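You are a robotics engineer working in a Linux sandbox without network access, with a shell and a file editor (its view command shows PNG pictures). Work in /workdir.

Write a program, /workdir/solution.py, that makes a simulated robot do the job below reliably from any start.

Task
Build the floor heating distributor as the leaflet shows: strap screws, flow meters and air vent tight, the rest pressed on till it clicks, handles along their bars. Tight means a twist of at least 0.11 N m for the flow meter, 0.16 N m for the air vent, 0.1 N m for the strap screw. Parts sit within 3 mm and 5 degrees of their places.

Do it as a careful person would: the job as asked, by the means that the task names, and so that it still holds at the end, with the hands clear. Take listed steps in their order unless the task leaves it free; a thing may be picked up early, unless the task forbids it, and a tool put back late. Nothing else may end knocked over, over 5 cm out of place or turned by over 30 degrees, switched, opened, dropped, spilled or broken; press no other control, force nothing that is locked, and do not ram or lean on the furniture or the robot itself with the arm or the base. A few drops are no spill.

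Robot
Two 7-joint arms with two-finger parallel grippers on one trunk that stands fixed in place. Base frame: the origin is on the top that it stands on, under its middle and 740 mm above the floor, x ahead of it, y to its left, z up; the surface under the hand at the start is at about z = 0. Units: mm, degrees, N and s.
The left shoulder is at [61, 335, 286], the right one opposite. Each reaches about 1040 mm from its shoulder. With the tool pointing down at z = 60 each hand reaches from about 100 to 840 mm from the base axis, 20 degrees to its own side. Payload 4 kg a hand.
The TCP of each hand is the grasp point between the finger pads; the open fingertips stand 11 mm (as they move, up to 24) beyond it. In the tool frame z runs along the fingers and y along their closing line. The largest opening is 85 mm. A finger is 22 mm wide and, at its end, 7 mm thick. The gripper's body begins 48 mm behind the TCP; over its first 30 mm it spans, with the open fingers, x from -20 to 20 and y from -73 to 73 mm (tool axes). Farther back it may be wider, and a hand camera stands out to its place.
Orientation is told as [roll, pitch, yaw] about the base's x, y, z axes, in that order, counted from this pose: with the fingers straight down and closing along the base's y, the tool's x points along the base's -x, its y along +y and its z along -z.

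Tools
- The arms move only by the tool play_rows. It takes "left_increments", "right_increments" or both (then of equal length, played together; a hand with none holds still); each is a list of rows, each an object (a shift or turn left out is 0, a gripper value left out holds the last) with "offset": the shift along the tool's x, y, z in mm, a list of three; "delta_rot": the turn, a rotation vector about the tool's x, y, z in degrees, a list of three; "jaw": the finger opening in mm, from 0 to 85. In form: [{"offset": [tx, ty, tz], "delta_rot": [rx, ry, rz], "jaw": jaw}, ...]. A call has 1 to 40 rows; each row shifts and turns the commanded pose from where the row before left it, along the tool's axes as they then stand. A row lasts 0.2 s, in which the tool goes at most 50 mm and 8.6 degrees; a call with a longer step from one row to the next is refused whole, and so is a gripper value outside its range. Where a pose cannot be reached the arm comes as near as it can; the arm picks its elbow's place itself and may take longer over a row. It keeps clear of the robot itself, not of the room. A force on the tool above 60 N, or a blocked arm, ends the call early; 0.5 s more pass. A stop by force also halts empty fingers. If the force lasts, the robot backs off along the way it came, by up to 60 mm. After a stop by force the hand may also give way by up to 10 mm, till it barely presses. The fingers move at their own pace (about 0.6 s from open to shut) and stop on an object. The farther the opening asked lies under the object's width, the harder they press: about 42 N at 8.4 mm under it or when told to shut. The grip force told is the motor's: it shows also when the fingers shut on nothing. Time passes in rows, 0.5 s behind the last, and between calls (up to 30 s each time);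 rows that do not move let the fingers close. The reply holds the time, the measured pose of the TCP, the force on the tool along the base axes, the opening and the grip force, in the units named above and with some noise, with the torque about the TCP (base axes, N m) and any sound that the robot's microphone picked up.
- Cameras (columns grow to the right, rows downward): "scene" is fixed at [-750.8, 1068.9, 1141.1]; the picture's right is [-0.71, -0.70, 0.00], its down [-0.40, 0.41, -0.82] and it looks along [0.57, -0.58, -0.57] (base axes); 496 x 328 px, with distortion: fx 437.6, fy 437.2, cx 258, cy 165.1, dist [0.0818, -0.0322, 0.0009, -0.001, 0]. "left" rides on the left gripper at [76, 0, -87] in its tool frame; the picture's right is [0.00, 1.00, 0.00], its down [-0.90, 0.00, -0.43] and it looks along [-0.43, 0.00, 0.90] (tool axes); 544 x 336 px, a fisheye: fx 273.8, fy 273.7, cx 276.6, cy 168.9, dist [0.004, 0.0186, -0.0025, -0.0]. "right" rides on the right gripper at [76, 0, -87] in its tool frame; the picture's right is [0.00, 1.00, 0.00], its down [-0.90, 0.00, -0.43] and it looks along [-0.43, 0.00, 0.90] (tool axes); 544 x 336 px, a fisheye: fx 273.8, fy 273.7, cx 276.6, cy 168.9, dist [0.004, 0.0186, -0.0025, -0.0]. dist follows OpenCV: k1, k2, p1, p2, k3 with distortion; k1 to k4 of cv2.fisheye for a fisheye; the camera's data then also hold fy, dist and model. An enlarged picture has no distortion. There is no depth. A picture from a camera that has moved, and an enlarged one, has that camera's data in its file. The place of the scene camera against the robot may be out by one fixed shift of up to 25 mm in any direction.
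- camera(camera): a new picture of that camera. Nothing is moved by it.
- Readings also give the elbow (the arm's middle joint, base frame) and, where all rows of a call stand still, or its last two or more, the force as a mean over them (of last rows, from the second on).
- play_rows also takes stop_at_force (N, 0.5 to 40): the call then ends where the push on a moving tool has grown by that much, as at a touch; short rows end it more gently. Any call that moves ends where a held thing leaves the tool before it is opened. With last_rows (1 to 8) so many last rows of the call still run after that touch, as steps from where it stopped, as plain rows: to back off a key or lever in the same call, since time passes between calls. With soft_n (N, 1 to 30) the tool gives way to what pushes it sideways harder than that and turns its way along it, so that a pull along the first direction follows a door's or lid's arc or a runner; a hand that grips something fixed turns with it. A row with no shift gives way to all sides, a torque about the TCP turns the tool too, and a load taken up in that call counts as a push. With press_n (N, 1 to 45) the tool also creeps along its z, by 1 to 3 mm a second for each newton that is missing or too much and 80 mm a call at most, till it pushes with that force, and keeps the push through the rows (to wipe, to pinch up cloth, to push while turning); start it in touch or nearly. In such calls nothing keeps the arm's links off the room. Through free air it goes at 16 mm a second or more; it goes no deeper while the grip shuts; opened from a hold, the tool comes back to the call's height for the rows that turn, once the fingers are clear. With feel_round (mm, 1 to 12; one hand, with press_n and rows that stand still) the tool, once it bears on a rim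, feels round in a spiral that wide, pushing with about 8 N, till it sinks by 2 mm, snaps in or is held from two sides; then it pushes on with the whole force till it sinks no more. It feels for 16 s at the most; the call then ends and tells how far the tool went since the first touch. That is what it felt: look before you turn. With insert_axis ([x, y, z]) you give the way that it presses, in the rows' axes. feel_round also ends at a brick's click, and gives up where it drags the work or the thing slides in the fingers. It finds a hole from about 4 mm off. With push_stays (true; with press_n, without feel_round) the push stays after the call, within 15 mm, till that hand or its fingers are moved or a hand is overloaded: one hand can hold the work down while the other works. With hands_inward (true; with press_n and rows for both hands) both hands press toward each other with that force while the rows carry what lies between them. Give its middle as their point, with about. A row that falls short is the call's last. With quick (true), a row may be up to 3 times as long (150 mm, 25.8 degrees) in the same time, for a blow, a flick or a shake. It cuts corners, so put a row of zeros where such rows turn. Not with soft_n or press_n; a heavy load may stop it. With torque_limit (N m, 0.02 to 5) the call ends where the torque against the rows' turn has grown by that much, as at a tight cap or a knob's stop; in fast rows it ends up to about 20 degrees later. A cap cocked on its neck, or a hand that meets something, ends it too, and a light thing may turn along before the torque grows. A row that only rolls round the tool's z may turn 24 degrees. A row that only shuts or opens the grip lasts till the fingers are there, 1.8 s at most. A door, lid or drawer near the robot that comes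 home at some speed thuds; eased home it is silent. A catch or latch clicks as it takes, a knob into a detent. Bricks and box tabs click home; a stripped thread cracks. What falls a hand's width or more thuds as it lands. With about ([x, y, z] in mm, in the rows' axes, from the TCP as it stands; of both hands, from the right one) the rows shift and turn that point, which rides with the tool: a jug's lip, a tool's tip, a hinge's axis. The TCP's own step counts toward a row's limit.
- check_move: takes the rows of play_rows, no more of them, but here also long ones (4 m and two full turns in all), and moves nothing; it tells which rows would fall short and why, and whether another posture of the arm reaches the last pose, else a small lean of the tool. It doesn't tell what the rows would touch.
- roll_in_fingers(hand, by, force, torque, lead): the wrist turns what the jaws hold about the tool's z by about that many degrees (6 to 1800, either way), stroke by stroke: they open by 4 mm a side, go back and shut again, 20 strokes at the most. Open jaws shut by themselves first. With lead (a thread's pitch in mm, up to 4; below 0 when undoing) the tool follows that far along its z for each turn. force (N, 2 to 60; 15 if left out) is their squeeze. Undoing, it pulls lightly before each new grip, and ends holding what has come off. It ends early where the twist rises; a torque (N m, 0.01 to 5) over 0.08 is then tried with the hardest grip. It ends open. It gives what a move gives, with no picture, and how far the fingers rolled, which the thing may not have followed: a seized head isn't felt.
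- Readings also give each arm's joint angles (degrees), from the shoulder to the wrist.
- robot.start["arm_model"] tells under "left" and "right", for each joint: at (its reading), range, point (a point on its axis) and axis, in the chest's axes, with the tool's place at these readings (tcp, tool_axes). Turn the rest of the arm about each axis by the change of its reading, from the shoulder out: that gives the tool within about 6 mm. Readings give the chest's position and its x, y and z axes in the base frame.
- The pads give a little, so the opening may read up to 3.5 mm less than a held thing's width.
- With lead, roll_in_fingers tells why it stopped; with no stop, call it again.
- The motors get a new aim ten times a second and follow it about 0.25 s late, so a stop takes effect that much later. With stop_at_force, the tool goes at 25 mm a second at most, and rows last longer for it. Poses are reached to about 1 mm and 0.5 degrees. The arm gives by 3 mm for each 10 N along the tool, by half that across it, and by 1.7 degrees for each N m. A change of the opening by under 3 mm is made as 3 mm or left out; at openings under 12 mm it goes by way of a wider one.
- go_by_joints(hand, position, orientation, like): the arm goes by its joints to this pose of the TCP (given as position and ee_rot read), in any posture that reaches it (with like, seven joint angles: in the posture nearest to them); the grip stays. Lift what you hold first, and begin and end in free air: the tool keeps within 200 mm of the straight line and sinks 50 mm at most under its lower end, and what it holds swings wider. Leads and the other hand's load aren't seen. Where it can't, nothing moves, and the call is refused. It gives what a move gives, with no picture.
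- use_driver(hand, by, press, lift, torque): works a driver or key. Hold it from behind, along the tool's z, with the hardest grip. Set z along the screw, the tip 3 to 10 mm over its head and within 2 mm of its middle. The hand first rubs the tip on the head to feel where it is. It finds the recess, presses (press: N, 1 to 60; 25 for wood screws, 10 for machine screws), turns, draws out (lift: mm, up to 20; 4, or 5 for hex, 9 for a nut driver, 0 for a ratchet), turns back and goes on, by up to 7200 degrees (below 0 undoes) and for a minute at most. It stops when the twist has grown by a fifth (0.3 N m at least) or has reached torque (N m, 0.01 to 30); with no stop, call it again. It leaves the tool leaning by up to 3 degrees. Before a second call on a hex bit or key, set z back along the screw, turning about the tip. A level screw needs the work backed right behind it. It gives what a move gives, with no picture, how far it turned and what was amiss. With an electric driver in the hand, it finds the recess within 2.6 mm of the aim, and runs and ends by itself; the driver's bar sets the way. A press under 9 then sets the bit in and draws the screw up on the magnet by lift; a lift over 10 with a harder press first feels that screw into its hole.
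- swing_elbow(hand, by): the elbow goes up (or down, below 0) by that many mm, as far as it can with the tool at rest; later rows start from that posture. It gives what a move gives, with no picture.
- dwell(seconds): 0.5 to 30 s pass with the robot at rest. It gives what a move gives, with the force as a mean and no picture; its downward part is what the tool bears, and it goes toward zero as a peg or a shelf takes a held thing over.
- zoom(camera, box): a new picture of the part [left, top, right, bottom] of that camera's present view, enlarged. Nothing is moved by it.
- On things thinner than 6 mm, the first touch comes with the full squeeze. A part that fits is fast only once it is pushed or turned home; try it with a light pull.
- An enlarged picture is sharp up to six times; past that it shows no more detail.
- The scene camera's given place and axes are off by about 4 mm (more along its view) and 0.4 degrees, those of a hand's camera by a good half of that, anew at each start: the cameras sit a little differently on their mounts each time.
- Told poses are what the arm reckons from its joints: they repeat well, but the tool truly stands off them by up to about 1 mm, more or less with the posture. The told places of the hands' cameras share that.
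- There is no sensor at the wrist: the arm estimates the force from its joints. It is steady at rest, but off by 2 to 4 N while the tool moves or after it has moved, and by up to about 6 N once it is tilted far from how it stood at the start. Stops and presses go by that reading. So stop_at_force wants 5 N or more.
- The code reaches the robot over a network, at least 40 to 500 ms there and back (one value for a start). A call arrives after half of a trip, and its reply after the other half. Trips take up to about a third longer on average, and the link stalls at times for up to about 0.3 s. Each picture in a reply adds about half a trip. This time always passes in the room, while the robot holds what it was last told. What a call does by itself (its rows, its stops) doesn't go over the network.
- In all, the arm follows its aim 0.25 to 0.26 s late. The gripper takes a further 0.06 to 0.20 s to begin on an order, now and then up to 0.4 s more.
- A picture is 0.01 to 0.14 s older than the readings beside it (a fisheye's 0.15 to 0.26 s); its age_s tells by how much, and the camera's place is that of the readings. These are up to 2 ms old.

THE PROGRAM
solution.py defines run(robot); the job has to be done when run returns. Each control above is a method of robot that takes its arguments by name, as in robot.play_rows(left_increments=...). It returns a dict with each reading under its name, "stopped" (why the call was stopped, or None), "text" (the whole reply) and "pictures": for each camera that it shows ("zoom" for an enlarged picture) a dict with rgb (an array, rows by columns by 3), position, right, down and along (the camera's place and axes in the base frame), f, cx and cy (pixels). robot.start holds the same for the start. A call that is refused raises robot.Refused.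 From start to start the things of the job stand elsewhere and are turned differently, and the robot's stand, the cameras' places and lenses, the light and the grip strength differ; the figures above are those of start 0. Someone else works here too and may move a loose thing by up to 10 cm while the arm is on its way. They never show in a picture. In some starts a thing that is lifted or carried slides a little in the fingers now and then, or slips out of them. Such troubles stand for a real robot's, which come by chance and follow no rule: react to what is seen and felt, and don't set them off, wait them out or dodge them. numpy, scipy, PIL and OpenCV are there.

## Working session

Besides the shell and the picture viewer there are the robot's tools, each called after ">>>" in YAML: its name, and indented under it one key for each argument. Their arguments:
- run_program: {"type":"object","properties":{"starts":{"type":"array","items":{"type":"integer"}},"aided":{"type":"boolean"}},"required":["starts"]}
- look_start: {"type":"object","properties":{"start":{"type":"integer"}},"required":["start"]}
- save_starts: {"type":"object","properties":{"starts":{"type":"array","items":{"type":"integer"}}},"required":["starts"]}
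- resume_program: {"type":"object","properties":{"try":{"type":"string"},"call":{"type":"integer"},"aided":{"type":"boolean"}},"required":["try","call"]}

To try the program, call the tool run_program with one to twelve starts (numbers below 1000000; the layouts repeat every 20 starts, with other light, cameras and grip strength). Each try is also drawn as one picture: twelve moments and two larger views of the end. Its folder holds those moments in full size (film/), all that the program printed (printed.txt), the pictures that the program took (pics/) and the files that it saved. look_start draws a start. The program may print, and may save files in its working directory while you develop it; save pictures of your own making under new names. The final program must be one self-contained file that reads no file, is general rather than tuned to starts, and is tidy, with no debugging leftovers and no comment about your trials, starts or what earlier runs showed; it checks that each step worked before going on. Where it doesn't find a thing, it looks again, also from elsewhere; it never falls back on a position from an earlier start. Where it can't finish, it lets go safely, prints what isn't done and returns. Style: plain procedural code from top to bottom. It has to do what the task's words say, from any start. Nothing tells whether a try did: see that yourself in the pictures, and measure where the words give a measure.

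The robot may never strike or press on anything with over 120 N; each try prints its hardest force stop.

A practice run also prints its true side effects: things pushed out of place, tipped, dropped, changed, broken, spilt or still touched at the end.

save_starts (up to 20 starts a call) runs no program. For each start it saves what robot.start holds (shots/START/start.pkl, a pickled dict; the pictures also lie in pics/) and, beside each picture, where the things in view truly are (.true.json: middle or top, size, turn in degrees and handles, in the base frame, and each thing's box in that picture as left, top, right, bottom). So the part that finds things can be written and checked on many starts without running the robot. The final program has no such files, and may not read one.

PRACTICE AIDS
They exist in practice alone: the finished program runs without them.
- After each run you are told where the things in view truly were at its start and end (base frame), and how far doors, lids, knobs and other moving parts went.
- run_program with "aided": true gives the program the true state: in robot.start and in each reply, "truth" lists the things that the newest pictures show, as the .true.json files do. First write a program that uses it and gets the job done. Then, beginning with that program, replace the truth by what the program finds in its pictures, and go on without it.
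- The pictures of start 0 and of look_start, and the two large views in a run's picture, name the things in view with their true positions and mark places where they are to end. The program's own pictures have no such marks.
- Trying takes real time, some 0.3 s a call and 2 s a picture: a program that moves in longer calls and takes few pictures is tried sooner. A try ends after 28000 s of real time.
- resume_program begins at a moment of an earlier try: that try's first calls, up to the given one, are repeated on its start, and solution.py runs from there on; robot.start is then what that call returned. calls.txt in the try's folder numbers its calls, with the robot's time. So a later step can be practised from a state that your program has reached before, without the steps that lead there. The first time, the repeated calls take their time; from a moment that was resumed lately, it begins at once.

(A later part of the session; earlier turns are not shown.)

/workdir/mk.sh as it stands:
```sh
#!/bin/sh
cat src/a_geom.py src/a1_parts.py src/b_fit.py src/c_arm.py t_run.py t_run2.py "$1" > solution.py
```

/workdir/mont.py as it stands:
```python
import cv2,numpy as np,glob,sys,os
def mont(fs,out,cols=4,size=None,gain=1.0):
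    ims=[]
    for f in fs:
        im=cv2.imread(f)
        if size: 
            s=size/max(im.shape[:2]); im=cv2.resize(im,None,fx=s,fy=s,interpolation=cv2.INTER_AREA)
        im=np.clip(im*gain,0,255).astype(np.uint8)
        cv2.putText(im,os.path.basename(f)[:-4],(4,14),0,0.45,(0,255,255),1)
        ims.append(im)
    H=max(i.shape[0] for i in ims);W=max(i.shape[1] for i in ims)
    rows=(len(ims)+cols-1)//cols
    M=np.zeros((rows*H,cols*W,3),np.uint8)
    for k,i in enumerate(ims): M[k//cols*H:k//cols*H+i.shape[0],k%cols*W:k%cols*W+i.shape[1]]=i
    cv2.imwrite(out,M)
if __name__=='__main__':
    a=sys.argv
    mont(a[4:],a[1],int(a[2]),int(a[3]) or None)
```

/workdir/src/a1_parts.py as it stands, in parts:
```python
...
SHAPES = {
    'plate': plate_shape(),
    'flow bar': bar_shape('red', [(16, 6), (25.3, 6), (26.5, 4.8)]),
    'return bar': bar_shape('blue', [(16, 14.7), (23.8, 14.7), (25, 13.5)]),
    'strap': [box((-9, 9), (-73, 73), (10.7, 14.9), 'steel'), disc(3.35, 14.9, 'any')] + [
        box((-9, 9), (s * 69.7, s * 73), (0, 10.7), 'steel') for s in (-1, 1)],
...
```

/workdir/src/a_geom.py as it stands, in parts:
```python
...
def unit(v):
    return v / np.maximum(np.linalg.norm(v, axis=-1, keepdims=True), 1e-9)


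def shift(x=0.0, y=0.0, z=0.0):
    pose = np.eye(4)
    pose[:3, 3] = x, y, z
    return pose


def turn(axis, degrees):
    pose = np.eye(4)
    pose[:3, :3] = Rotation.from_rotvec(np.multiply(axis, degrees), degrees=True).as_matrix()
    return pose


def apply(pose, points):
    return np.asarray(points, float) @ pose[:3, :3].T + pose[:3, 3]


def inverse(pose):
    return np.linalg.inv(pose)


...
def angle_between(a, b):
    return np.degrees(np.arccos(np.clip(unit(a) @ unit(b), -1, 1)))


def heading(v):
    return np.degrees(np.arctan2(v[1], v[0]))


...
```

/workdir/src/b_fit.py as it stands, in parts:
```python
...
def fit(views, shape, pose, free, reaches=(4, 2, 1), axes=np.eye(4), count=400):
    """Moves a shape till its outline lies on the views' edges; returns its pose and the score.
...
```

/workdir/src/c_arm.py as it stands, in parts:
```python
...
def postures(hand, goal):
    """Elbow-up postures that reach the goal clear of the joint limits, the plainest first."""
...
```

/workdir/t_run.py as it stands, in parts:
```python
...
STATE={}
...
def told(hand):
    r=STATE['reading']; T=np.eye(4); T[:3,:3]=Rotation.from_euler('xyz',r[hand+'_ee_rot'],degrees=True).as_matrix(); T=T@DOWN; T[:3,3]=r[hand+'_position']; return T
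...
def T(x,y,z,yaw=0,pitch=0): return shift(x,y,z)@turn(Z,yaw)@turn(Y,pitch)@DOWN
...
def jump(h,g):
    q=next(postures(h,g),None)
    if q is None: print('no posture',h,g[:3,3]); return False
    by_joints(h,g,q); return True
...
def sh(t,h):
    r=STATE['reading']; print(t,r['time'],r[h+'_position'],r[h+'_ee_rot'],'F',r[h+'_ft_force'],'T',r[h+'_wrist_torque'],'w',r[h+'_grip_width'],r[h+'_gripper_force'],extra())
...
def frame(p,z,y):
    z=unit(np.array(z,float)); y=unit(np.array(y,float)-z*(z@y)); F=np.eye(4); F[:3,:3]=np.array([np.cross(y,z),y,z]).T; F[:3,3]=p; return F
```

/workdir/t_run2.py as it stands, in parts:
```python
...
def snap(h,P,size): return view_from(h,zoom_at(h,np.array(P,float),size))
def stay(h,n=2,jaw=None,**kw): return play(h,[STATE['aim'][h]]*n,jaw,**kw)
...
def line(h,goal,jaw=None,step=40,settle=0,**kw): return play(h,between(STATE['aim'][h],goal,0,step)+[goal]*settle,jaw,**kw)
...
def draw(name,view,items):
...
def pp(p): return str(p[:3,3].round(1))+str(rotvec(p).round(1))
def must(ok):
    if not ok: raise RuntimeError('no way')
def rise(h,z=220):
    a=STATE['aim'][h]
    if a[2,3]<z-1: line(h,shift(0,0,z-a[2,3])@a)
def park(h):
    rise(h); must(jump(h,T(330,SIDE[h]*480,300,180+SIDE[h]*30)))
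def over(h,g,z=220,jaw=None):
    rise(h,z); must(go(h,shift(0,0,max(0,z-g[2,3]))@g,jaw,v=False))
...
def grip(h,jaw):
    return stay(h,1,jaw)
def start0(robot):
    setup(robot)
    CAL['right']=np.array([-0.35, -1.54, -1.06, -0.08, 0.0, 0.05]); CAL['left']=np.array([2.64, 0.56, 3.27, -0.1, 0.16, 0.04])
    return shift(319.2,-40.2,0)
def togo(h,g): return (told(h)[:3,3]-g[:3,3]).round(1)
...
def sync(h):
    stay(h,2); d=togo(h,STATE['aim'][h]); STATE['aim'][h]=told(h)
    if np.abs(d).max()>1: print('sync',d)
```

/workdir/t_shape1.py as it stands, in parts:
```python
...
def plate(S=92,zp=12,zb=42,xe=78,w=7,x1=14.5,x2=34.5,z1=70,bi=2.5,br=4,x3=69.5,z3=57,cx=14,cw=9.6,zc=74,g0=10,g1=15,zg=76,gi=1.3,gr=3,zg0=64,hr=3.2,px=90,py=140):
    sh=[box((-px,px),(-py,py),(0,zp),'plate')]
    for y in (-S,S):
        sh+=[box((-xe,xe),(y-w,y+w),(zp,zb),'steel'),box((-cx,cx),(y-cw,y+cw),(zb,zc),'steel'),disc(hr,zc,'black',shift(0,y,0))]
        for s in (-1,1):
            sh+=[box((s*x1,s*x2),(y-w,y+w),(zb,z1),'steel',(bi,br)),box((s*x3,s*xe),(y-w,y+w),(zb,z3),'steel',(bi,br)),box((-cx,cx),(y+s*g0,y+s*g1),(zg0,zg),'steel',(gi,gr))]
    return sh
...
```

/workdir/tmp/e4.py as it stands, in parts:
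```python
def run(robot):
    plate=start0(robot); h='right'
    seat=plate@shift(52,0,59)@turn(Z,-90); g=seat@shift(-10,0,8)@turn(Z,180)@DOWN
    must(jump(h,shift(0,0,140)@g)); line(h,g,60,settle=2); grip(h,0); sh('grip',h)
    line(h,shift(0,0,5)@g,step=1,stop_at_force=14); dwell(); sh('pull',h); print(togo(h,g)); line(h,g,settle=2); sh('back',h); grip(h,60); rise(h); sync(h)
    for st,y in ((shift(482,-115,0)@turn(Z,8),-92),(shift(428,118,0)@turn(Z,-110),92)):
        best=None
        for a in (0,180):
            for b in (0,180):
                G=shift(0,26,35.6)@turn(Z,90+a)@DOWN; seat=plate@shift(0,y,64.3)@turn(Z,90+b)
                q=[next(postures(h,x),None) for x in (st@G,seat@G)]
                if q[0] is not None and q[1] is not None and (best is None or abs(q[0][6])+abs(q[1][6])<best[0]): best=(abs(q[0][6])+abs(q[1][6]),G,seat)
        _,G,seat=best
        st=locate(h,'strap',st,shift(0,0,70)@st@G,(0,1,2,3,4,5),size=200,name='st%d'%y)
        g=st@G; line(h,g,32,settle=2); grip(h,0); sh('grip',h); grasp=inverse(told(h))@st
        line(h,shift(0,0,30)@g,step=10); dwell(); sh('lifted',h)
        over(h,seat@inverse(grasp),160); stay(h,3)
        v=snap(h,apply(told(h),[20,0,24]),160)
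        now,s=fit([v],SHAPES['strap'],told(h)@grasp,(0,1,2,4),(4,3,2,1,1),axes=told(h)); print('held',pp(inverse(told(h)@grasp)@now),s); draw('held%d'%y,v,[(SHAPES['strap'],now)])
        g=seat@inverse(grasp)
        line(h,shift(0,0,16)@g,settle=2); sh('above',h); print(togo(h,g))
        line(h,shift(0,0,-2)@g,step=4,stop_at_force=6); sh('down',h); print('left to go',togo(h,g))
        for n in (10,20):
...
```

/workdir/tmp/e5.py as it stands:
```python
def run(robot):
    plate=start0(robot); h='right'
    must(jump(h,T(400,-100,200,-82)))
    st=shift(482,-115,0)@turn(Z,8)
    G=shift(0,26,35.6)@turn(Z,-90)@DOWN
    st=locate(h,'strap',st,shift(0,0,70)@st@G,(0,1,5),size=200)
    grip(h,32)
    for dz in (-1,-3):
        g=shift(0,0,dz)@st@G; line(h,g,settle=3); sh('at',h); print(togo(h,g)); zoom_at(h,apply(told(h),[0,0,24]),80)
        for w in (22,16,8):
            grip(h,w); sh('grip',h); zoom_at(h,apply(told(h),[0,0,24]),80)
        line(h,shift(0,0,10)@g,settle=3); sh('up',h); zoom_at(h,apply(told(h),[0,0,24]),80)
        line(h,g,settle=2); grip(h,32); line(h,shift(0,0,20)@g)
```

>>> resume_program:
  try: "015_start0"
  call: 54

```text
start 0: the program ran to its end; ended at 131 s after 32 calls; force stops 0; side effects: none; picture: runs/017_start0/film.png
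truly, at the start (base frame, mm): flow bar middle [175.0, 99.0, 36.0], turned -61.0 degrees; return bar middle [346.0, -275.0, 42.0], turned 0.0 degrees; bracket strap middle [428.0, 118.0, 8.0], turned -110.0 degrees; bracket strap middle [482.0, -115.0, 8.0], turned 8.0 degrees; flow meter middle [241.0, 284.0, 10.0], turned -1.0 degrees; flow meter middle [315.0, 339.0, 10.0], turned 84.0 degrees; flow meter middle [283.0, 422.0, 10.0], turned -78.0 degrees; lock ring middle [444.0, 500.0, 8.0], turned -90.0 degrees; lock ring middle [306.0, 520.0, 8.0], turned -89.0 degrees; lock ring middle [512.0, 243.0, 8.0], turned -26.0 degrees; valve actuator middle [433.0, -357.0, 20.0], turned 13.0 degrees; valve actuator middle [314.0, -391.0, 20.0], turned -123.0 degrees; valve actuator middle [285.0, -467.0, 20.0], turned -40.0 degrees; red valve handle middle [553.0, 415.0, 11.0], turned 56.0 degrees; blue valve handle middle [235.0, -347.0, 11.0], turned 152.0 degrees; strap screw middle [210.0, 392.0, 4.0], turned 113.0 degrees
truly, at the end (base frame, mm): flow bar middle [371.0, -31.0, 56.0], turned -90.0 degrees; return bar middle [268.0, -32.0, 56.0], turned -90.0 degrees; bracket strap middle [428.0, 118.0, 8.0], turned -110.0 degrees; bracket strap middle [477.0, -79.0, 8.0], turned 7.0 degrees; flow meter middle [241.0, 288.0, 10.0], turned 74.0 degrees; flow meter middle [315.0, 339.0, 10.0], turned 84.0 degrees; flow meter middle [283.0, 422.0, 10.0], turned -78.0 degrees; lock ring middle [444.0, 500.0, 8.0], turned -90.0 degrees; lock ring middle [306.0, 520.0, 8.0], turned -89.0 degrees; lock ring middle [512.0, 243.0, 8.0], turned -26.0 degrees; valve actuator middle [433.0, -357.0, 20.0], turned 13.0 degrees; valve actuator middle [314.0, -391.0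, 20.0], turned -123.0 degrees; valve actuator middle [285.0, -467.0, 20.0], turned -40.0 degrees; red valve handle middle [553.0, 415.0, 11.0], turned 56.0 degrees; blue valve handle middle [235.0, -347.0, 11.0], turned 152.0 degrees; strap screw middle [210.0, 392.0, 4.0], turned 113.0 degrees
strap [ 481.5 -115.     0. ][0.  0.  7.5] 0.83
at 109.5 [479.4, -89.3, 38.1] [-0.1, -0.1, -82.6] F [0.3, -0.7, 8.5] T [-0.06, 0.35, 0.14] w 31.9 0.3 
[ 1.3 -0.1  3.5]
grip 110.9 [478.8, -88.6, 39.0] [-0.1, 0.0, -82.6] F [-1.3, -0.4, 10.0] T [-0.07, 0.01, -0.03] w 22.1 1.2 
grip 112.3 [478.6, -88.5, 39.2] [-0.2, 0.2, -82.6] F [-2.0, -0.3, 10.8] T [-0.12, 0.17, 0.15] w 16.3 1.0 
grip 113.7 [478.7, -88.5, 39.3] [-0.1, 0.2, -82.6] F [-1.1, 0.3, 10.5] T [-0.12, 0.33, 0.07] w 8.9 0.2 
up 115.5 [478.2, -89.2, 44.5] [-0.2, 0.2, -82.6] F [0.2, 0.5, -0.1] T [-0.1, -0.03, 0.2] w 8.9 0.0 
at 121.0 [478.4, -89.2, 32.7] [-0.3, 0.1, -82.6] F [2.7, 0.2, 0.7] T [0.06, 0.55, 0.04] w 31.7 0.0 
[0.3 0.  0.1]
grip 122.4 [478.5, -89.1, 32.8] [-0.3, 0.1, -82.6] F [2.7, 0.3, 0.7] T [0.06, 0.55, 0.03] w 21.6 0.0 
grip 123.8 [478.7, -89.5, 32.7] [0.0, -0.2, -82.6] F [2.0, 0.7, 0.4] T [-0.03, 0.35, 0.02] w 18.0 20.1 
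grip 125.2 [478.5, -89.1, 32.7] [0.0, -0.1, -82.6] F [1.9, 1.0, 0.4] T [-0.03, 0.35, 0.01] w 18.0 41.7 
up 127.0 [478.2, -89.3, 42.7] [0.0, -0.2, -82.6] F [2.7, 1.1, -0.9] T [-0.25, 0.39, -0.11] w 18.0 41.8
```

```bash
cd /workdir && python3 mont.py tmp/a.png 6 320 runs/017_start0/pics/*zoom.png; cat runs/017_start0/calls.txt | tail -32 | head -14
```

```text
55 102.5 s go_by_joints
56 103.4 s play_rows
57 104.5 s play_rows
58 106.4 s play_rows
59 106.6 s zoom
60 107.8 s play_rows
61 109.5 s play_rows
62 109.7 s zoom
63 110.9 s play_rows
64 111.1 s zoom
65 112.3 s play_rows
66 112.5 s zoom
67 113.7 s play_rows
68 113.9 s zoom
```

View /workdir/tmp/a.png

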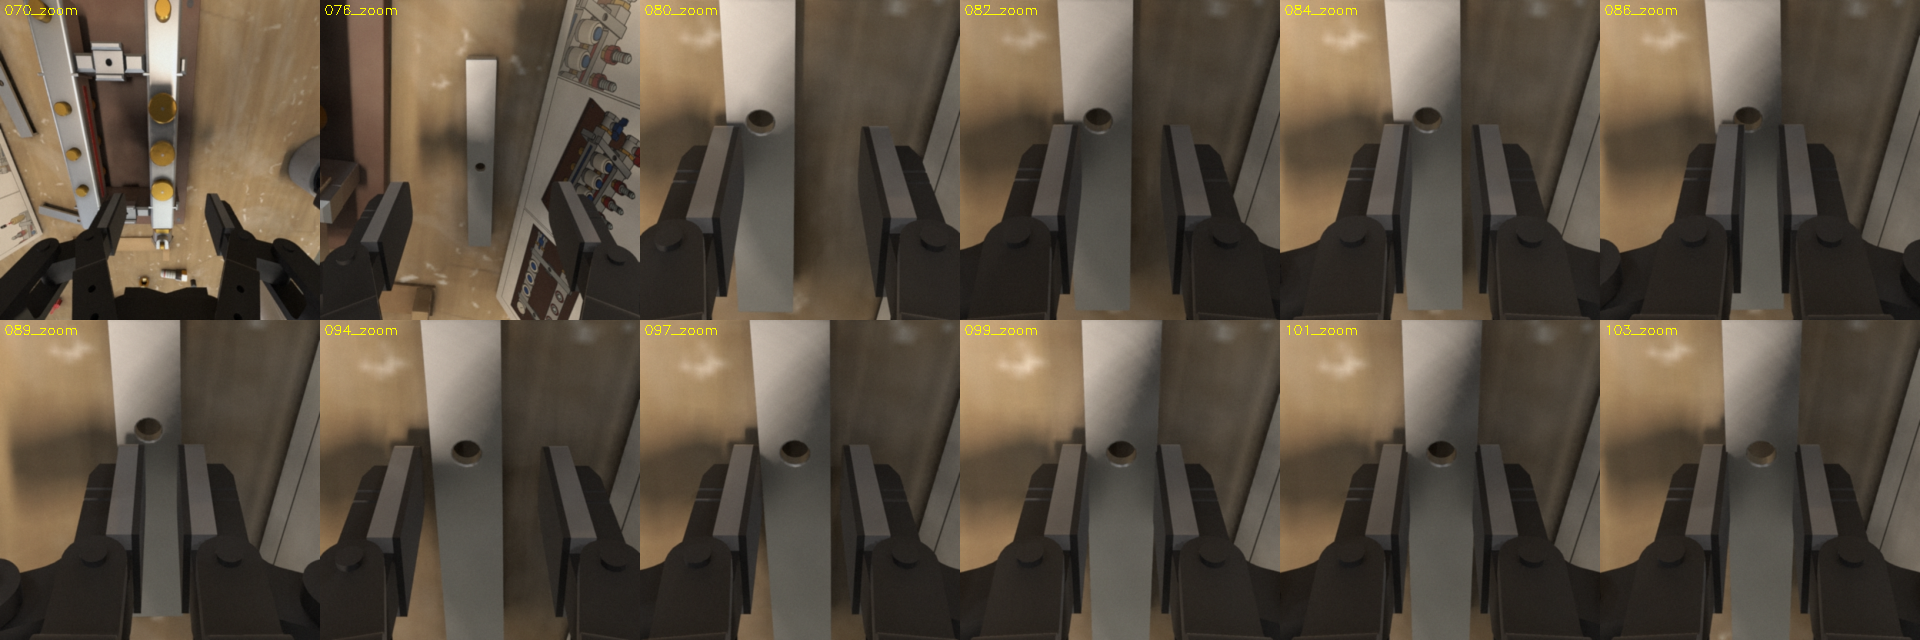

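```bash
cd /workdir
tail -1 runs/017_start0/calls.txt
python3 - <<'EOF'
s=open('tmp/e4.py').read()
a=s.index("    seat=plate@shift(52,0,59)"); b=s.index("    for st,y in")
s=s[:a]+"    rise(h); sync(h)\n"+s[b:]
s=s.replace("shift(482,-115,0)@turn(Z,8)","shift(477,-79,0)@turn(Z,7)").replace("g=st@G; line(h,g,32,settle=2)","grip(h,32); g=st@G; line(h,g,32,settle=2)").replace("(0,1,2,3,4,5),size=200","(0,1,5),size=200").replace("0,26,35.6","0,26,35.0").replace("64.3","64.8")
open('tmp/e4.py','w').write(s)
EOF
./mk.sh tmp/e4.py
```

```text
86 130.5 s play_rows
```

>>> resume_program:
  try: "017_start0"
  call: 86

```text
start 0: the program ran to its end; ended at 214 s after 57 calls; force stops 0; side effects: none; picture: runs/018_start0/film.png
truly, at the start (base frame, mm): flow bar middle [175.0, 99.0, 36.0], turned -61.0 degrees; return bar middle [346.0, -275.0, 42.0], turned 0.0 degrees; bracket strap middle [428.0, 118.0, 8.0], turned -110.0 degrees; bracket strap middle [482.0, -115.0, 8.0], turned 8.0 degrees; flow meter middle [241.0, 284.0, 10.0], turned -1.0 degrees; flow meter middle [315.0, 339.0, 10.0], turned 84.0 degrees; flow meter middle [283.0, 422.0, 10.0], turned -78.0 degrees; lock ring middle [444.0, 500.0, 8.0], turned -90.0 degrees; lock ring middle [306.0, 520.0, 8.0], turned -89.0 degrees; lock ring middle [512.0, 243.0, 8.0], turned -26.0 degrees; valve actuator middle [433.0, -357.0, 20.0], turned 13.0 degrees; valve actuator middle [314.0, -391.0, 20.0], turned -123.0 degrees; valve actuator middle [285.0, -467.0, 20.0], turned -40.0 degrees; red valve handle middle [553.0, 415.0, 11.0], turned 56.0 degrees; blue valve handle middle [235.0, -347.0, 11.0], turned 152.0 degrees; strap screw middle [210.0, 392.0, 4.0], turned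 113.0 degrees
truly, at the end (base frame, mm): flow bar middle [372.0, -32.0, 56.0], turned -90.0 degrees; return bar middle [268.0, -32.0, 56.0], turned -90.0 degrees; bracket strap middle [321.0, 52.0, 73.0], turned -90.0 degrees; bracket strap middle [321.0, -132.0, 78.0], turned -91.0 degrees; flow meter middle [241.0, 288.0, 10.0], turned 74.0 degrees; flow meter middle [315.0, 339.0, 10.0], turned 84.0 degrees; flow meter middle [283.0, 422.0, 10.0], turned -78.0 degrees; lock ring middle [444.0, 500.0, 8.0], turned -90.0 degrees; lock ring middle [306.0, 520.0, 8.0], turned -89.0 degrees; lock ring middle [512.0, 243.0, 8.0], turned -26.0 degrees; valve actuator middle [433.0, -357.0, 20.0], turned 13.0 degrees; valve actuator middle [314.0, -391.0, 20.0], turned -123.0 degrees; valve actuator middle [285.0, -467.0, 20.0], turned -40.0 degrees; red valve handle middle [553.0, 415.0, 11.0], turned 56.0 degrees; blue valve handle middle [235.0, -347.0, 11.0], turned 152.0 degrees; strap screw middle [210.0, 392.0, 4.0], turned 113.0 degrees
2 [346.8, -131.8, 103.5] [-0.5, 0.2, -179.8] F [-3.0, -4.2, 19.5] T [-0.01, 0.23, 0.14] w 18.0 42.3 
left to go [1.1 0.2 3.2]
relax 158.6 [347.1, -131.7, 103.4] [-0.5, 0.3, -179.8] F [0.6, -1.2, 4.7] T [0.03, -0.12, 0.05] w 18.0 42.2 
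sync [-0.5  0.  -1.8]
seated [-0.4  0.1  0. ][0.  0.  0.5] 0.49186429220965683
touch 165.8 [319.0, -132.3, 110.5] [0.3, 0.1, -179.8] F [1.8, -0.2, 0.7] T [0.05, 0.47, 0.24] w 0.0 34.1 stopped in row 3 (right hand): the force on the tool changed by as much as was asked; the commanded pose now lies on the row's line, as far along as the tool got
[-0.2 -0.1  6.6]
press 20 168.1 [319.1, -132.5, 110.3] [-0.2, -0.2, -179.8] F [-1.7, -3.2, 20.3] T [-0.1, 0.69, 0.29] w 0.0 31.4 
left to go [-0.1 -0.3  6.4]
press 45 170.4 [319.3, -132.5, 110.1] [-0.3, -0.6, -179.8] F [-5.2, -5.9, 43.3] T [-0.18, 1.05, 0.26] w 0.0 32.0 
left to go [ 0.1 -0.3  6.2]
sync [-1.   0.7 -4.7]
strap [426.9 118.    0. ][  -0.    -0.  -109.8] 0.55
grip 182.2 [452.5, 108.5, 34.9] [0.0, 0.0, 159.8] F [0.4, -1.5, 0.8] T [0.07, 0.15, 0.09] w 18.0 42.0 
lifted 185.4 [451.7, 109.0, 64.9] [0.0, 0.0, 159.8] F [0.0, -0.4, -0.6] T [0.1, 0.0, -0.14] w 18.0 41.6 
held [-0.5 -0.8 -0.8][-1.  0. -0.] 0.5440402375084944
above 191.3 [347.8, 51.3, 115.2] [0.1, -0.1, 179.6] F [0.0, -0.5, -0.5] T [0.1, -0.04, 0.21] w 18.0 41.8 
[ 1.3 -0.2 15.5]
down 193.4 [347.0, 51.6, 100.2] [0.1, -0.1, 179.7] F [0.5, -2.0, -0.6] T [0.31, -0.04, 0.16] w 18.0 41.9 stopped in row 5 (right hand): the force on the tool changed by as much as was asked; the commanded pose now lies on the row's line, as far along as the tool got
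left to go [0.5 0.1 0.5]
press 10 195.7 [347.0, 51.8, 100.1] [0.1, 0.0, 179.6] F [-1.1, -4.2, 7.9] T [0.29, -0.12, 0.17] w 18.0 41.9 
left to go [0.5 0.3 0.4]
press 20 198.0 [347.0, 51.9, 100.0] [0.0, 0.3, 179.6] F [-3.1, -6.8, 19.5] T [0.14, -0.07, 0.25] w 18.0 41.7 
left to go [0.5 0.4 0.3]
relax 199.3 [347.0, 51.7, 100.0] [0.0, 0.4, 179.6] F [-0.6, -3.1, 8.4] T [0.13, 0.0, 0.37] w 18.0 41.9 
sync [ 0.1 -0.6 -4.5]
seated [-0.2  0.8  0. ][ 0.   0.  -0.5] 0.6596430495035394
touch 206.7 [319.9, 52.0, 104.1] [0.0, -0.3, 179.6] F [-0.8, -1.9, 4.0] T [0.04, 0.08, 0.1] w 0.0 31.8 
[0.7 0.2 0.2]
press 20 209.0 [319.9, 52.1, 104.0] [-0.1, -0.2, 179.5] F [-4.2, -6.5, 20.3] T [-0.09, 0.05, 0.07] w 0.0 31.6 
left to go [0.7 0.3 0.1]
press 45 211.3 [319.9, 52.1, 104.0] [-0.1, -0.1, 179.5] F [-7.7, -13.8, 44.6] T [-0.28, 0.13, 0.09] w 0.0 31.4 
left to go [0.7 0.3 0.1]
sync [-0.5  0.3 -9.8]
```

```bash
cd /workdir && head -14 runs/018_start0/printed.txt; python3 mont.py tmp/a.png 3 544 runs/018_start0/st*.png runs/018_start0/held*.png runs/018_start0/seated*.png
```

```text
strap [476.6 -78.8   0. ][0.  0.  7.3] 0.82
grip 140.3 [473.0, -52.6, 35.5] [-0.2, 0.3, -82.8] F [-0.1, -0.3, 0.3] T [0.05, -0.13, -0.03] w 18.0 41.3 
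lifted 143.5 [473.1, -52.9, 65.9] [-0.2, 0.3, -82.8] F [-0.5, 0.4, -1.2] T [0.08, -0.22, 0.02] w 18.0 41.7 
held [-0.5 -2.7 -1.3][-0.4  0.   0. ] 0.6777849655366848
above 151.3 [345.8, -131.9, 116.5] [-0.4, 0.2, -179.8] F [0.2, -0.1, 0.0] T [-0.12, 0.09, 0.1] w 18.0 42.0 
[ 0.1  0.1 16.2]
down 152.6 [345.6, -132.6, 111.3] [-0.4, 0.1, -179.8] F [0.6, -0.7, -0.2] T [0.06, 0.15, -0.04] w 18.0 41.7 stopped in row 3 (right hand): the force on the tool changed by as much as was asked; the commanded pose now lies on the row's line, as far along as the tool got
left to go [-0.1 -0.6 11. ]
press 10 154.9 [346.7, -132.0, 103.7] [-0.4, -0.1, -179.8] F [-1.1, -3.1, 10.1] T [0.01, 0.3, 0.12] w 18.0 42.4 
left to go [ 1.  -0.   3.4]
press 20 157.2 [346.8, -131.8, 103.5] [-0.5, 0.2, -179.8] F [-3.0, -4.2, 19.5] T [-0.01, 0.23, 0.14] w 18.0 42.3 
left to go [1.1 0.2 3.2]
relax 158.6 [347.1, -131.7, 103.4] [-0.5, 0.3, -179.8] F [0.6, -1.2, 4.7] T [0.03, -0.12, 0.05] w 18.0 42.2 
sync [-0.5  0.  -1.8]
```

View /workdir/tmp/a.png

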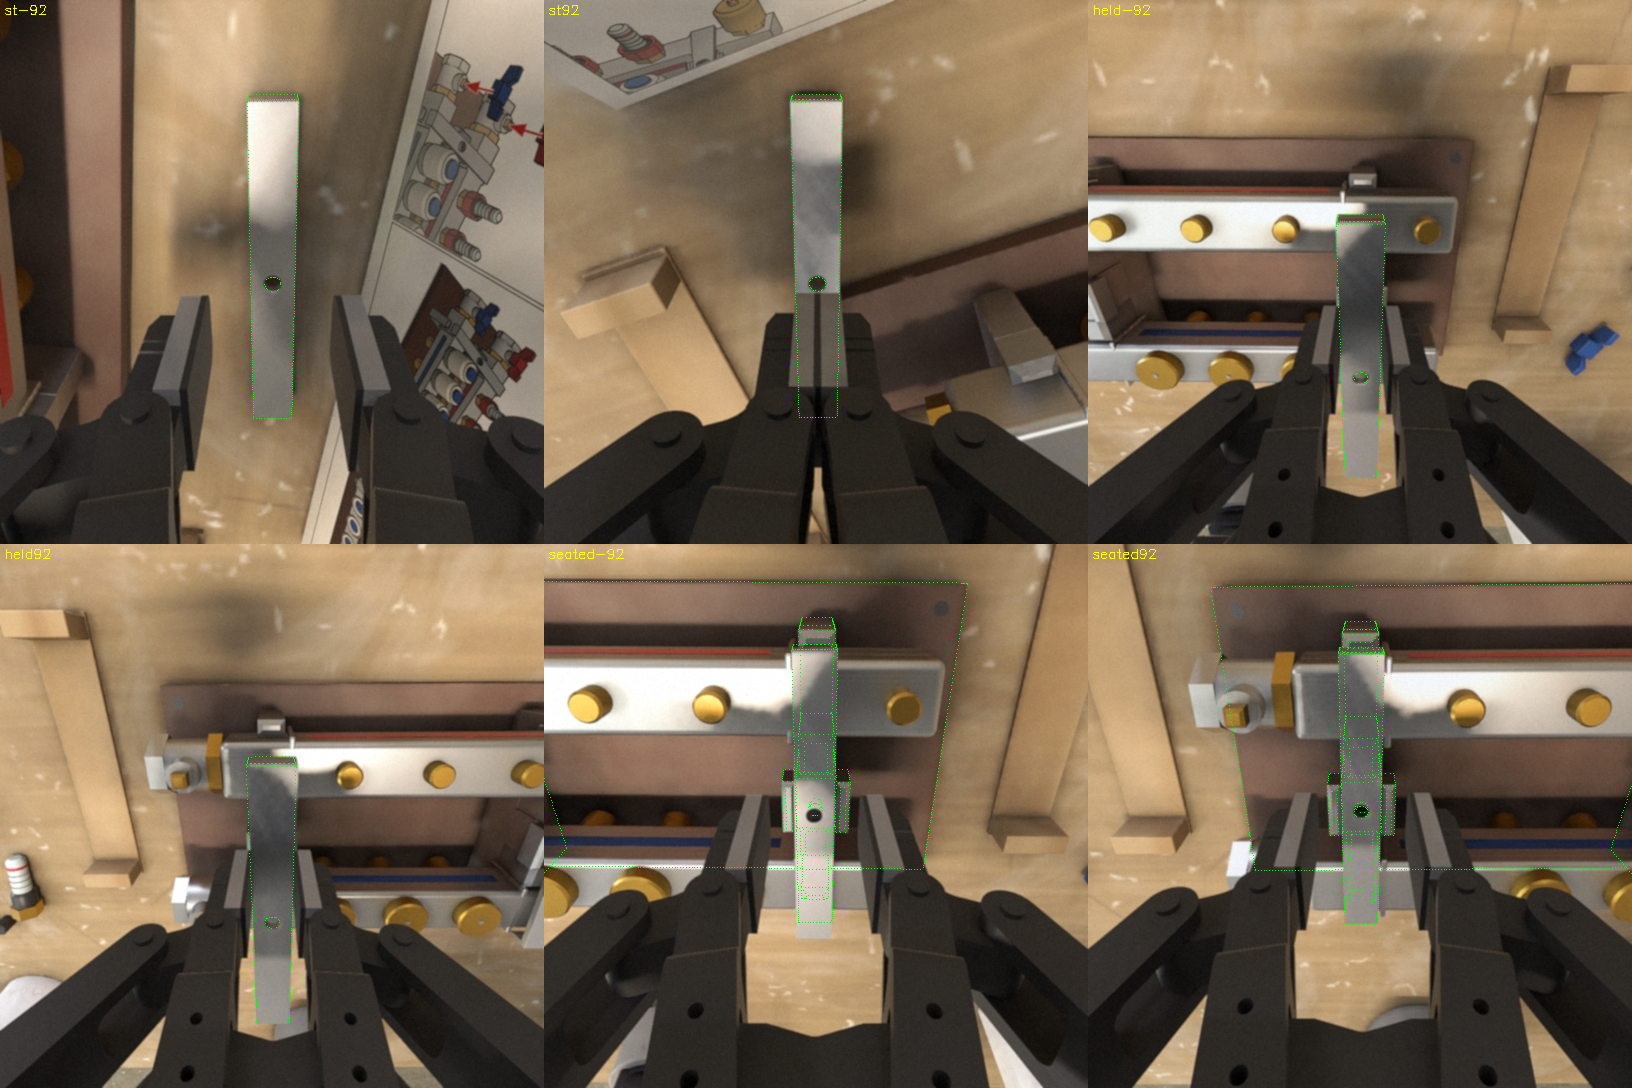

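```bash
cd /workdir
grep -n "zoom" runs/018_start0/calls.txt | tail -7
cat >> t_run2.py <<'EOF'
def pick(h,kind,pose,G,opening,free=(0,1,5),size=100,sym=False,hover=45,jaw=0):
    over(h,pose@G,jaw=opening); grip(h,opening)
    for hv in (hover+30,hover):
        line(h,shift(0,0,hv)@pose@G,settle=3)
        v=snap(h,apply(pose,np.concatenate([p['corners'] for p in SHAPES[kind]]).mean(0)),size)
        pose,s=fit([v],SHAPES[kind],pose,free,(5,4,3,2,1,1)); print(kind,pp(pose),round(s,2))
    draw('pick_'+kind.replace(' ','_'),v,[(SHAPES[kind],pose)])
    g=pose@G; line(h,shift(0,0,10)@g); line(h,g,step=5,settle=2,stop_at_force=8); sh('at',h); print(togo(h,g))
    grip(h,jaw); sh('grip',h); grasp=inverse(told(h))@pose
    line(h,shift(0,0,30)@g,step=15); rise(h,170); stay(h,3)
    return in_hand(h,kind,grasp,size)
def in_hand(h,kind,grasp,size,free=(0,1,2,4),name='held'):
    c=np.concatenate([p['corners'] for p in SHAPES[kind]]).mean(0)
    v=snap(h,apply(told(h)@grasp,c),size)
    now,s=fit([v],SHAPES[kind],told(h)@grasp,free,(3,2,1,1),axes=told(h)); print(name,pp(now@inverse(told(h)@grasp)@told(h)@inverse(told(h))),'d',(inverse(told(h))@now-grasp)[:3,3].round(1),round(s,2),'w',STATE['reading'][h+'_grip_width']); draw(name+'_'+kind.replace(' ','_'),v,[(SHAPES[kind],now)])
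    return inverse(told(h))@now
def other(h): return 'left' if h=='right' else 'right'
def handover(a,kind,grasp,depth,opening,size=100,jaw=0):
    """depth: part z of the taker's TCP"""
    b=other(a); s=SIDE[a]
    A=frame([330,s*20,300],[0,-s,-1],[s,0,0]); must(jump(a,A)); stay(a,2)
    part=told(a)@grasp
    def goal(part): return frame(apply(part,[0,0,depth]),-part[:3,2],A[:3,2]*k)
    for k in (1,-1):
        if next(postures(b,goal(part)@shift(0,0,-120)),None) is not None: break
    must(jump(b,goal(part)@shift(0,0,-120))); grip(b,opening)
    line(b,goal(part)@shift(0,0,-35),settle=3)
    c=np.concatenate([p['corners'] for p in SHAPES[kind]]).mean(0)
    va=snap(a,apply(part,c),size); vb=snap(b,apply(part,c),size)
    p2,sc=fit([vb],SHAPES[kind],part,(0,1),(4,3,2,1,1),axes=vb['pose']); print('taker sees',(p2-part)[:3,3].round(1),round(sc,2))
    p2,sc=fit([va,vb],SHAPES[kind],part,(0,1,2,3,4),(4,3,2,1,1),axes=part); print('both see',(p2-part)[:3,3].round(1),round(angle_between(p2[:3,2],part[:3,2]),1),round(sc,2))
    draw('ho_a_'+kind.replace(' ','_'),va,[(SHAPES[kind],p2)]); draw('ho_b_'+kind.replace(' ','_'),vb,[(SHAPES[kind],p2)])
    part=p2; g=goal(part); line(b,g,step=10,settle=2,stop_at_force=6); sh('taker at',b); print(togo(b,g))
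    grip(b,jaw); sh('taker grip',b); sh('giver',a); new=inverse(told(b))@part
    grip(a,STATE['reading'][a+'_grip_width']+16); line(a,STATE['aim'][a]@shift(0,0,-80)); stay(b,2)
    new=in_hand(b,kind,new,size,name='taken')
    line(b,STATE['aim'][b]@shift(0,0,-40)); park(a)
    return new
def roll(h,**kw):
    STATE['reading']=r=STATE['robot'].roll_in_fingers(hand=h,**kw); STATE['aim'][h]=told(h); sh('roll',h)
def lying(x,y,z,yaw,tilt,L): return shift(x,y,z)@turn(Z,yaw)@turn(Y,tilt)@shift(0,0,-L/2)
def side_grasp(pose,along,tip,beyond=24.2):
    p=apply(pose,[0,0,along]); p[2]=tip+beyond
    return inverse(pose)@T(*p,heading(pose[:3,2]))
def upright(h,grasp,at,yaw):
    """tool pose that stands the held part upright at 'at'"""
    g=T(0,0,0,yaw); z=(g@grasp)[:3,2]; g=turn(unit(np.cross(z,Z)),angle_between(z,Z))@g
    return shift(*(np.array(at)-(g@grasp)[:3,3]))@g
EOF
cat > tmp/e6.py <<'EOF'

def run(robot):
    plate=start0(robot); h='right'; sync(h)
    seat=plate@shift(0,-92,64.9)@turn(Z,90); g=T(346.5,-132.3,103.5,180)
    over(h,g,170); grip(h,32); line(h,g,settle=2); grip(h,0); sh('grip',h)
    r=stay(h,3,press_n=10,feel_round=4); sh('feel',h); STATE['aim'][h]=told(h)
    grip(h,32); rise(h); sync(h); park(h)
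    h='left'; screw=lying(210,392,4,113,79,20)
    grasp=pick(h,'screw',screw,side_grasp(screw,0,0.8),22,size=50)
    grasp=handover(h,'screw',grasp,14.5+24.2,26,size=50)
EOF
./mk.sh tmp/e6.py; tail -1 runs/018_start0/calls.txt
```

```text
83:83 127.2 s zoom
91:91 136.5 s zoom
100:100 149.6 s zoom
109:109 162.5 s zoom
119:119 178.0 s zoom
128:128 189.7 s zoom
137:137 203.2 s zoom
143 213.5 s play_rows
```

>>> resume_program:
  try: "018_start0"
  call: 143

```text
start 0: the program ran to its end; ended at 289 s after 39 calls; force stops 0; side effects: none; picture: runs/019_start0/film.png
truly, at the start (base frame, mm): flow bar middle [175.0, 99.0, 36.0], turned -61.0 degrees; return bar middle [346.0, -275.0, 42.0], turned 0.0 degrees; bracket strap middle [428.0, 118.0, 8.0], turned -110.0 degrees; bracket strap middle [482.0, -115.0, 8.0], turned 8.0 degrees; flow meter middle [241.0, 284.0, 10.0], turned -1.0 degrees; flow meter middle [315.0, 339.0, 10.0], turned 84.0 degrees; flow meter middle [283.0, 422.0, 10.0], turned -78.0 degrees; lock ring middle [444.0, 500.0, 8.0], turned -90.0 degrees; lock ring middle [306.0, 520.0, 8.0], turned -89.0 degrees; lock ring middle [512.0, 243.0, 8.0], turned -26.0 degrees; valve actuator middle [433.0, -357.0, 20.0], turned 13.0 degrees; valve actuator middle [314.0, -391.0, 20.0], turned -123.0 degrees; valve actuator middle [285.0, -467.0, 20.0], turned -40.0 degrees; red valve handle middle [553.0, 415.0, 11.0], turned 56.0 degrees; blue valve handle middle [235.0, -347.0, 11.0], turned 152.0 degrees; strap screw middle [210.0, 392.0, 4.0], turned 113.0 degrees
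truly, at the end (base frame, mm): flow bar middle [372.0, -31.0, 56.0], turned -90.0 degrees; return bar middle [269.0, -31.0, 56.0], turned -90.0 degrees; bracket strap middle [321.0, 53.0, 73.0], turned -90.0 degrees; bracket strap middle [321.0, -132.0, 73.0], turned -90.0 degrees; flow meter middle [241.0, 288.0, 10.0], turned 74.0 degrees; flow meter middle [315.0, 339.0, 10.0], turned 84.0 degrees; flow meter middle [283.0, 422.0, 10.0], turned -78.0 degrees; lock ring middle [444.0, 500.0, 8.0], turned -90.0 degrees; lock ring middle [306.0, 520.0, 8.0], turned -89.0 degrees; lock ring middle [512.0, 243.0, 8.0], turned -26.0 degrees; valve actuator middle [433.0, -357.0, 20.0], turned 13.0 degrees; valve actuator middle [314.0, -391.0, 20.0], turned -123.0 degrees; valve actuator middle [285.0, -467.0, 20.0], turned -40.0 degrees; red valve handle middle [553.0, 415.0, 11.0], turned 56.0 degrees; blue valve handle middle [235.0, -347.0, 11.0], turned 152.0 degrees; strap screw middle [210.0, 392.0, 4.0], turned 113.0 degrees
grip 221.7 [346.1, -132.6, 103.5] [-0.1, 0.2, -179.8] F [1.5, 0.0, -0.5] T [-0.19, 0.21, 0.06] w 18.0 41.4 
feel 232.7 [344.4, -132.6, 100.0] [0.0, 1.5, -179.3] F [1.1, 0.1, 1.3] T [-0.08, 0.09, 0.11] w 18.0 41.8 the right tool went since the first touch: [-1.6, 0.0, -3.4] | stopped in row 3 (right hand): it sank and bears again, or is held from two sides; the commanded pose is now the measured one
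screw [216.5 383.7   2.1][-89.3  37.5 108.3] 0.17
screw [216.4 383.5   2.1][-89.   37.7 108. ] 0.16
at 252.3 [216.8, 384.1, 140.6] [0.6, 0.0, 121.5] F [-1.6, -0.1, -1.0] T [-0.12, -0.25, -0.04] w 22.3 0.1 left hand out of reach, approached as far as the arm can: row 3 (row 3: joint 4 at its end (1 is at the shoulder); short by 5.0 mm and 0.0 degrees)
[  0.4   0.6 115.6]
grip 253.6 [216.7, 384.1, 140.6] [0.6, 0.0, 121.5] F [-1.5, -0.1, -1.0] T [-0.12, -0.25, -0.03] w 0.0 30.4 
held [ 1.7 -2.2  5.3][-1.1 -0.7  0. ] d [-0.5 -0.3 -0.5] 0.01 w 0.0
taker sees [-2.9 -2.7  0.9] 0.03
both see [-1.3 -6.6 -0.4] 25.1 0.12
taker at 277.9 [330.4, -92.1, 240.5] [-11.1, -3.6, -176.2] F [0.6, 1.1, -0.5] T [-0.11, -0.06, 0.26] w 25.9 0.1 
[-0.1 -0.1  0. ]
taker grip 279.2 [330.4, -92.1, 240.3] [-11.1, -3.6, -176.2] F [0.6, 1.1, -0.5] T [-0.11, -0.04, 0.26] w 0.0 33.6 
giver 279.2 [329.8, 19.9, 300.1] [0.1, -45.2, -90.0] F [0.8, 0.7, -0.2] T [-0.3, 0.3, 0.08] w 0.0 30.9 
taken [-37.  -12.1  59.7][-0.5 10.1  2. ] d [-3.6 -1.5  1. ] 0.17 w 0.0
```

```bash
cd /workdir && sed -n 144,156p runs/019_start0/calls.txt
cat > tmp/e6.py <<'EOF'

def run(robot):
    plate=start0(robot)
    h='left'; screw=lying(483,306,4,-45,79,20)
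    over(h,T(483,306,120,135)); line(h,T(483,306,100,135),settle=3); v=snap(h,[483,306,4],70)
    best=max((fit([v],SHAPES['screw'],lying(483+dx,306+dy,4.3,yaw,79,20),(0,1,5),(4,3,2,1,1)) for yaw in range(0,360,30) for dx in (-4,4) for dy in (-4,4)),key=lambda r:r[1]); screw=best[0]; print(pp(screw),best[1]); draw('screw',v,[(SHAPES['screw'],screw)])
    grasp=pick(h,'screw',screw,side_grasp(screw,0,0.8),22,size=50)
    grasp=handover(h,'screw',grasp,14.5+24.2,26,size=50)
    print(grasp.round(3).tolist())
EOF
./mk.sh tmp/e6.py
```

```text
144 214.6 s play_rows
145 215.5 s play_rows
146 217.2 s play_rows
147 218.5 s play_rows
148 220.0 s play_rows
149 221.7 s play_rows
150 232.7 s play_rows
151 234.0 s play_rows
152 235.5 s play_rows
153 236.6 s play_rows
154 241.1 s go_by_joints
155 244.4 s play_rows
156 245.3 s play_rows
```

>>> resume_program:
  try: "019_start0"
  call: 154

```text
start 0: the program ran to its end; ended at 293 s after 32 calls; force stops 0; side effects: hm screw1 is still touched; picture: runs/020_start0/film.png
truly, at the start (base frame, mm): flow bar middle [175.0, 99.0, 36.0], turned -61.0 degrees; return bar middle [346.0, -275.0, 42.0], turned 0.0 degrees; bracket strap middle [428.0, 118.0, 8.0], turned -110.0 degrees; bracket strap middle [482.0, -115.0, 8.0], turned 8.0 degrees; flow meter middle [241.0, 284.0, 10.0], turned -1.0 degrees; flow meter middle [315.0, 339.0, 10.0], turned 84.0 degrees; flow meter middle [283.0, 422.0, 10.0], turned -78.0 degrees; lock ring middle [444.0, 500.0, 8.0], turned -90.0 degrees; lock ring middle [306.0, 520.0, 8.0], turned -89.0 degrees; lock ring middle [512.0, 243.0, 8.0], turned -26.0 degrees; valve actuator middle [433.0, -357.0, 20.0], turned 13.0 degrees; valve actuator middle [314.0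, -391.0, 20.0], turned -123.0 degrees; valve actuator middle [285.0, -467.0, 20.0], turned -40.0 degrees; red valve handle middle [553.0, 415.0, 11.0], turned 56.0 degrees; blue valve handle middle [235.0, -347.0, 11.0], turned 152.0 degrees; strap screw middle [210.0, 392.0, 4.0], turned 113.0 degrees
truly, at the end (base frame, mm): flow bar middle [372.0, -31.0, 56.0], turned -90.0 degrees; return bar middle [269.0, -31.0, 56.0], turned -90.0 degrees; bracket strap middle [321.0, 53.0, 73.0], turned -90.0 degrees; bracket strap middle [321.0, -132.0, 73.0], turned -90.0 degrees; flow meter middle [241.0, 288.0, 10.0], turned 74.0 degrees; flow meter middle [315.0, 339.0, 10.0], turned 84.0 degrees; flow meter middle [283.0, 422.0, 10.0], turned -78.0 degrees; lock ring middle [444.0, 500.0, 8.0], turned -90.0 degrees; lock ring middle [306.0, 520.0, 8.0], turned -89.0 degrees; lock ring middle [512.0, 243.0, 8.0], turned -26.0 degrees; valve actuator middle [433.0, -357.0, 20.0], turned 13.0 degrees; valve actuator middle [314.0, -391.0, 20.0], turned -123.0 degrees; valve actuator middle [285.0, -467.0, 20.0], turned -40.0 degrees; red valve handle middle [553.0, 415.0, 11.0], turned 56.0 degrees; blue valve handle middle [235.0, -347.0, 11.0], turned 152.0 degrees; strap screw middle [210.0, 392.0, 4.0], turned 113.0 degrees
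[488.6 298.1   2.4][-88.9  37.8 107.9] 0.4210284218331125
screw [488.5 298.4   2.4][-89.   37.8 107.9] 0.45
screw [488.8 298.4   2.4][-89.1  37.6 108.1] 0.51
at 259.3 [488.2, 298.9, 25.3] [0.0, -0.1, 134.0] F [-0.8, -0.1, 1.4] T [-0.03, -0.15, 0.07] w 22.3 0.0 
[-0.6  0.5  0.3]
grip 260.6 [488.3, 298.9, 25.3] [0.0, 0.0, 134.0] F [-0.7, -0.1, 1.4] T [-0.03, -0.14, 0.08] w 4.3 39.1 
held [-6.4  6.   8.1][2.5 2.4 0. ] d [-0.2  0.5 -0.4] 0.38 w 4.3
taker sees [-0.5 -1.3 -0.5] 0.52
both see [-0.4 -0.7 -0.2] 2.2 0.46
taker at 282.0 [330.5, -17.6, 316.2] [-32.9, -0.1, -179.9] F [1.4, -1.1, 0.4] T [0.17, 0.18, 0.14] w 25.9 0.1 
[-0.2 -0.2  0.1]
taker grip 283.3 [330.4, -17.6, 316.3] [-32.9, -0.1, -179.9] F [1.3, -1.1, 0.4] T [0.09, 0.16, 0.1] w 10.3 41.9 
giver 283.3 [330.6, 19.9, 300.2] [0.0, -44.8, -90.0] F [-1.4, 0.1, -0.4] T [-0.06, 0.02, 0.18] w 4.3 38.0 
taken [ 24.2  20.7 -31.1][ 0.  -5.  -3.3] d [-2.3 -0.5  4.1] 0.55 w 10.3
[[-0.001, 0.994, -0.107, -1.873], [1.0, 0.001, 0.001, -0.597], [0.001, -0.107, -0.994, 43.045], [0.0, 0.0, 0.0, 1.0]]
```

```bash
cd /workdir && R=runs/020_start0; python3 mont.py tmp/a.png 3 544 $R/screw.png $R/pick_screw.png $R/held_screw.png $R/ho_a_screw.png $R/ho_b_screw.png $R/taken_screw.png; tail -1 $R/calls.txt
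```

```text
186 292.9 s go_by_joints
```

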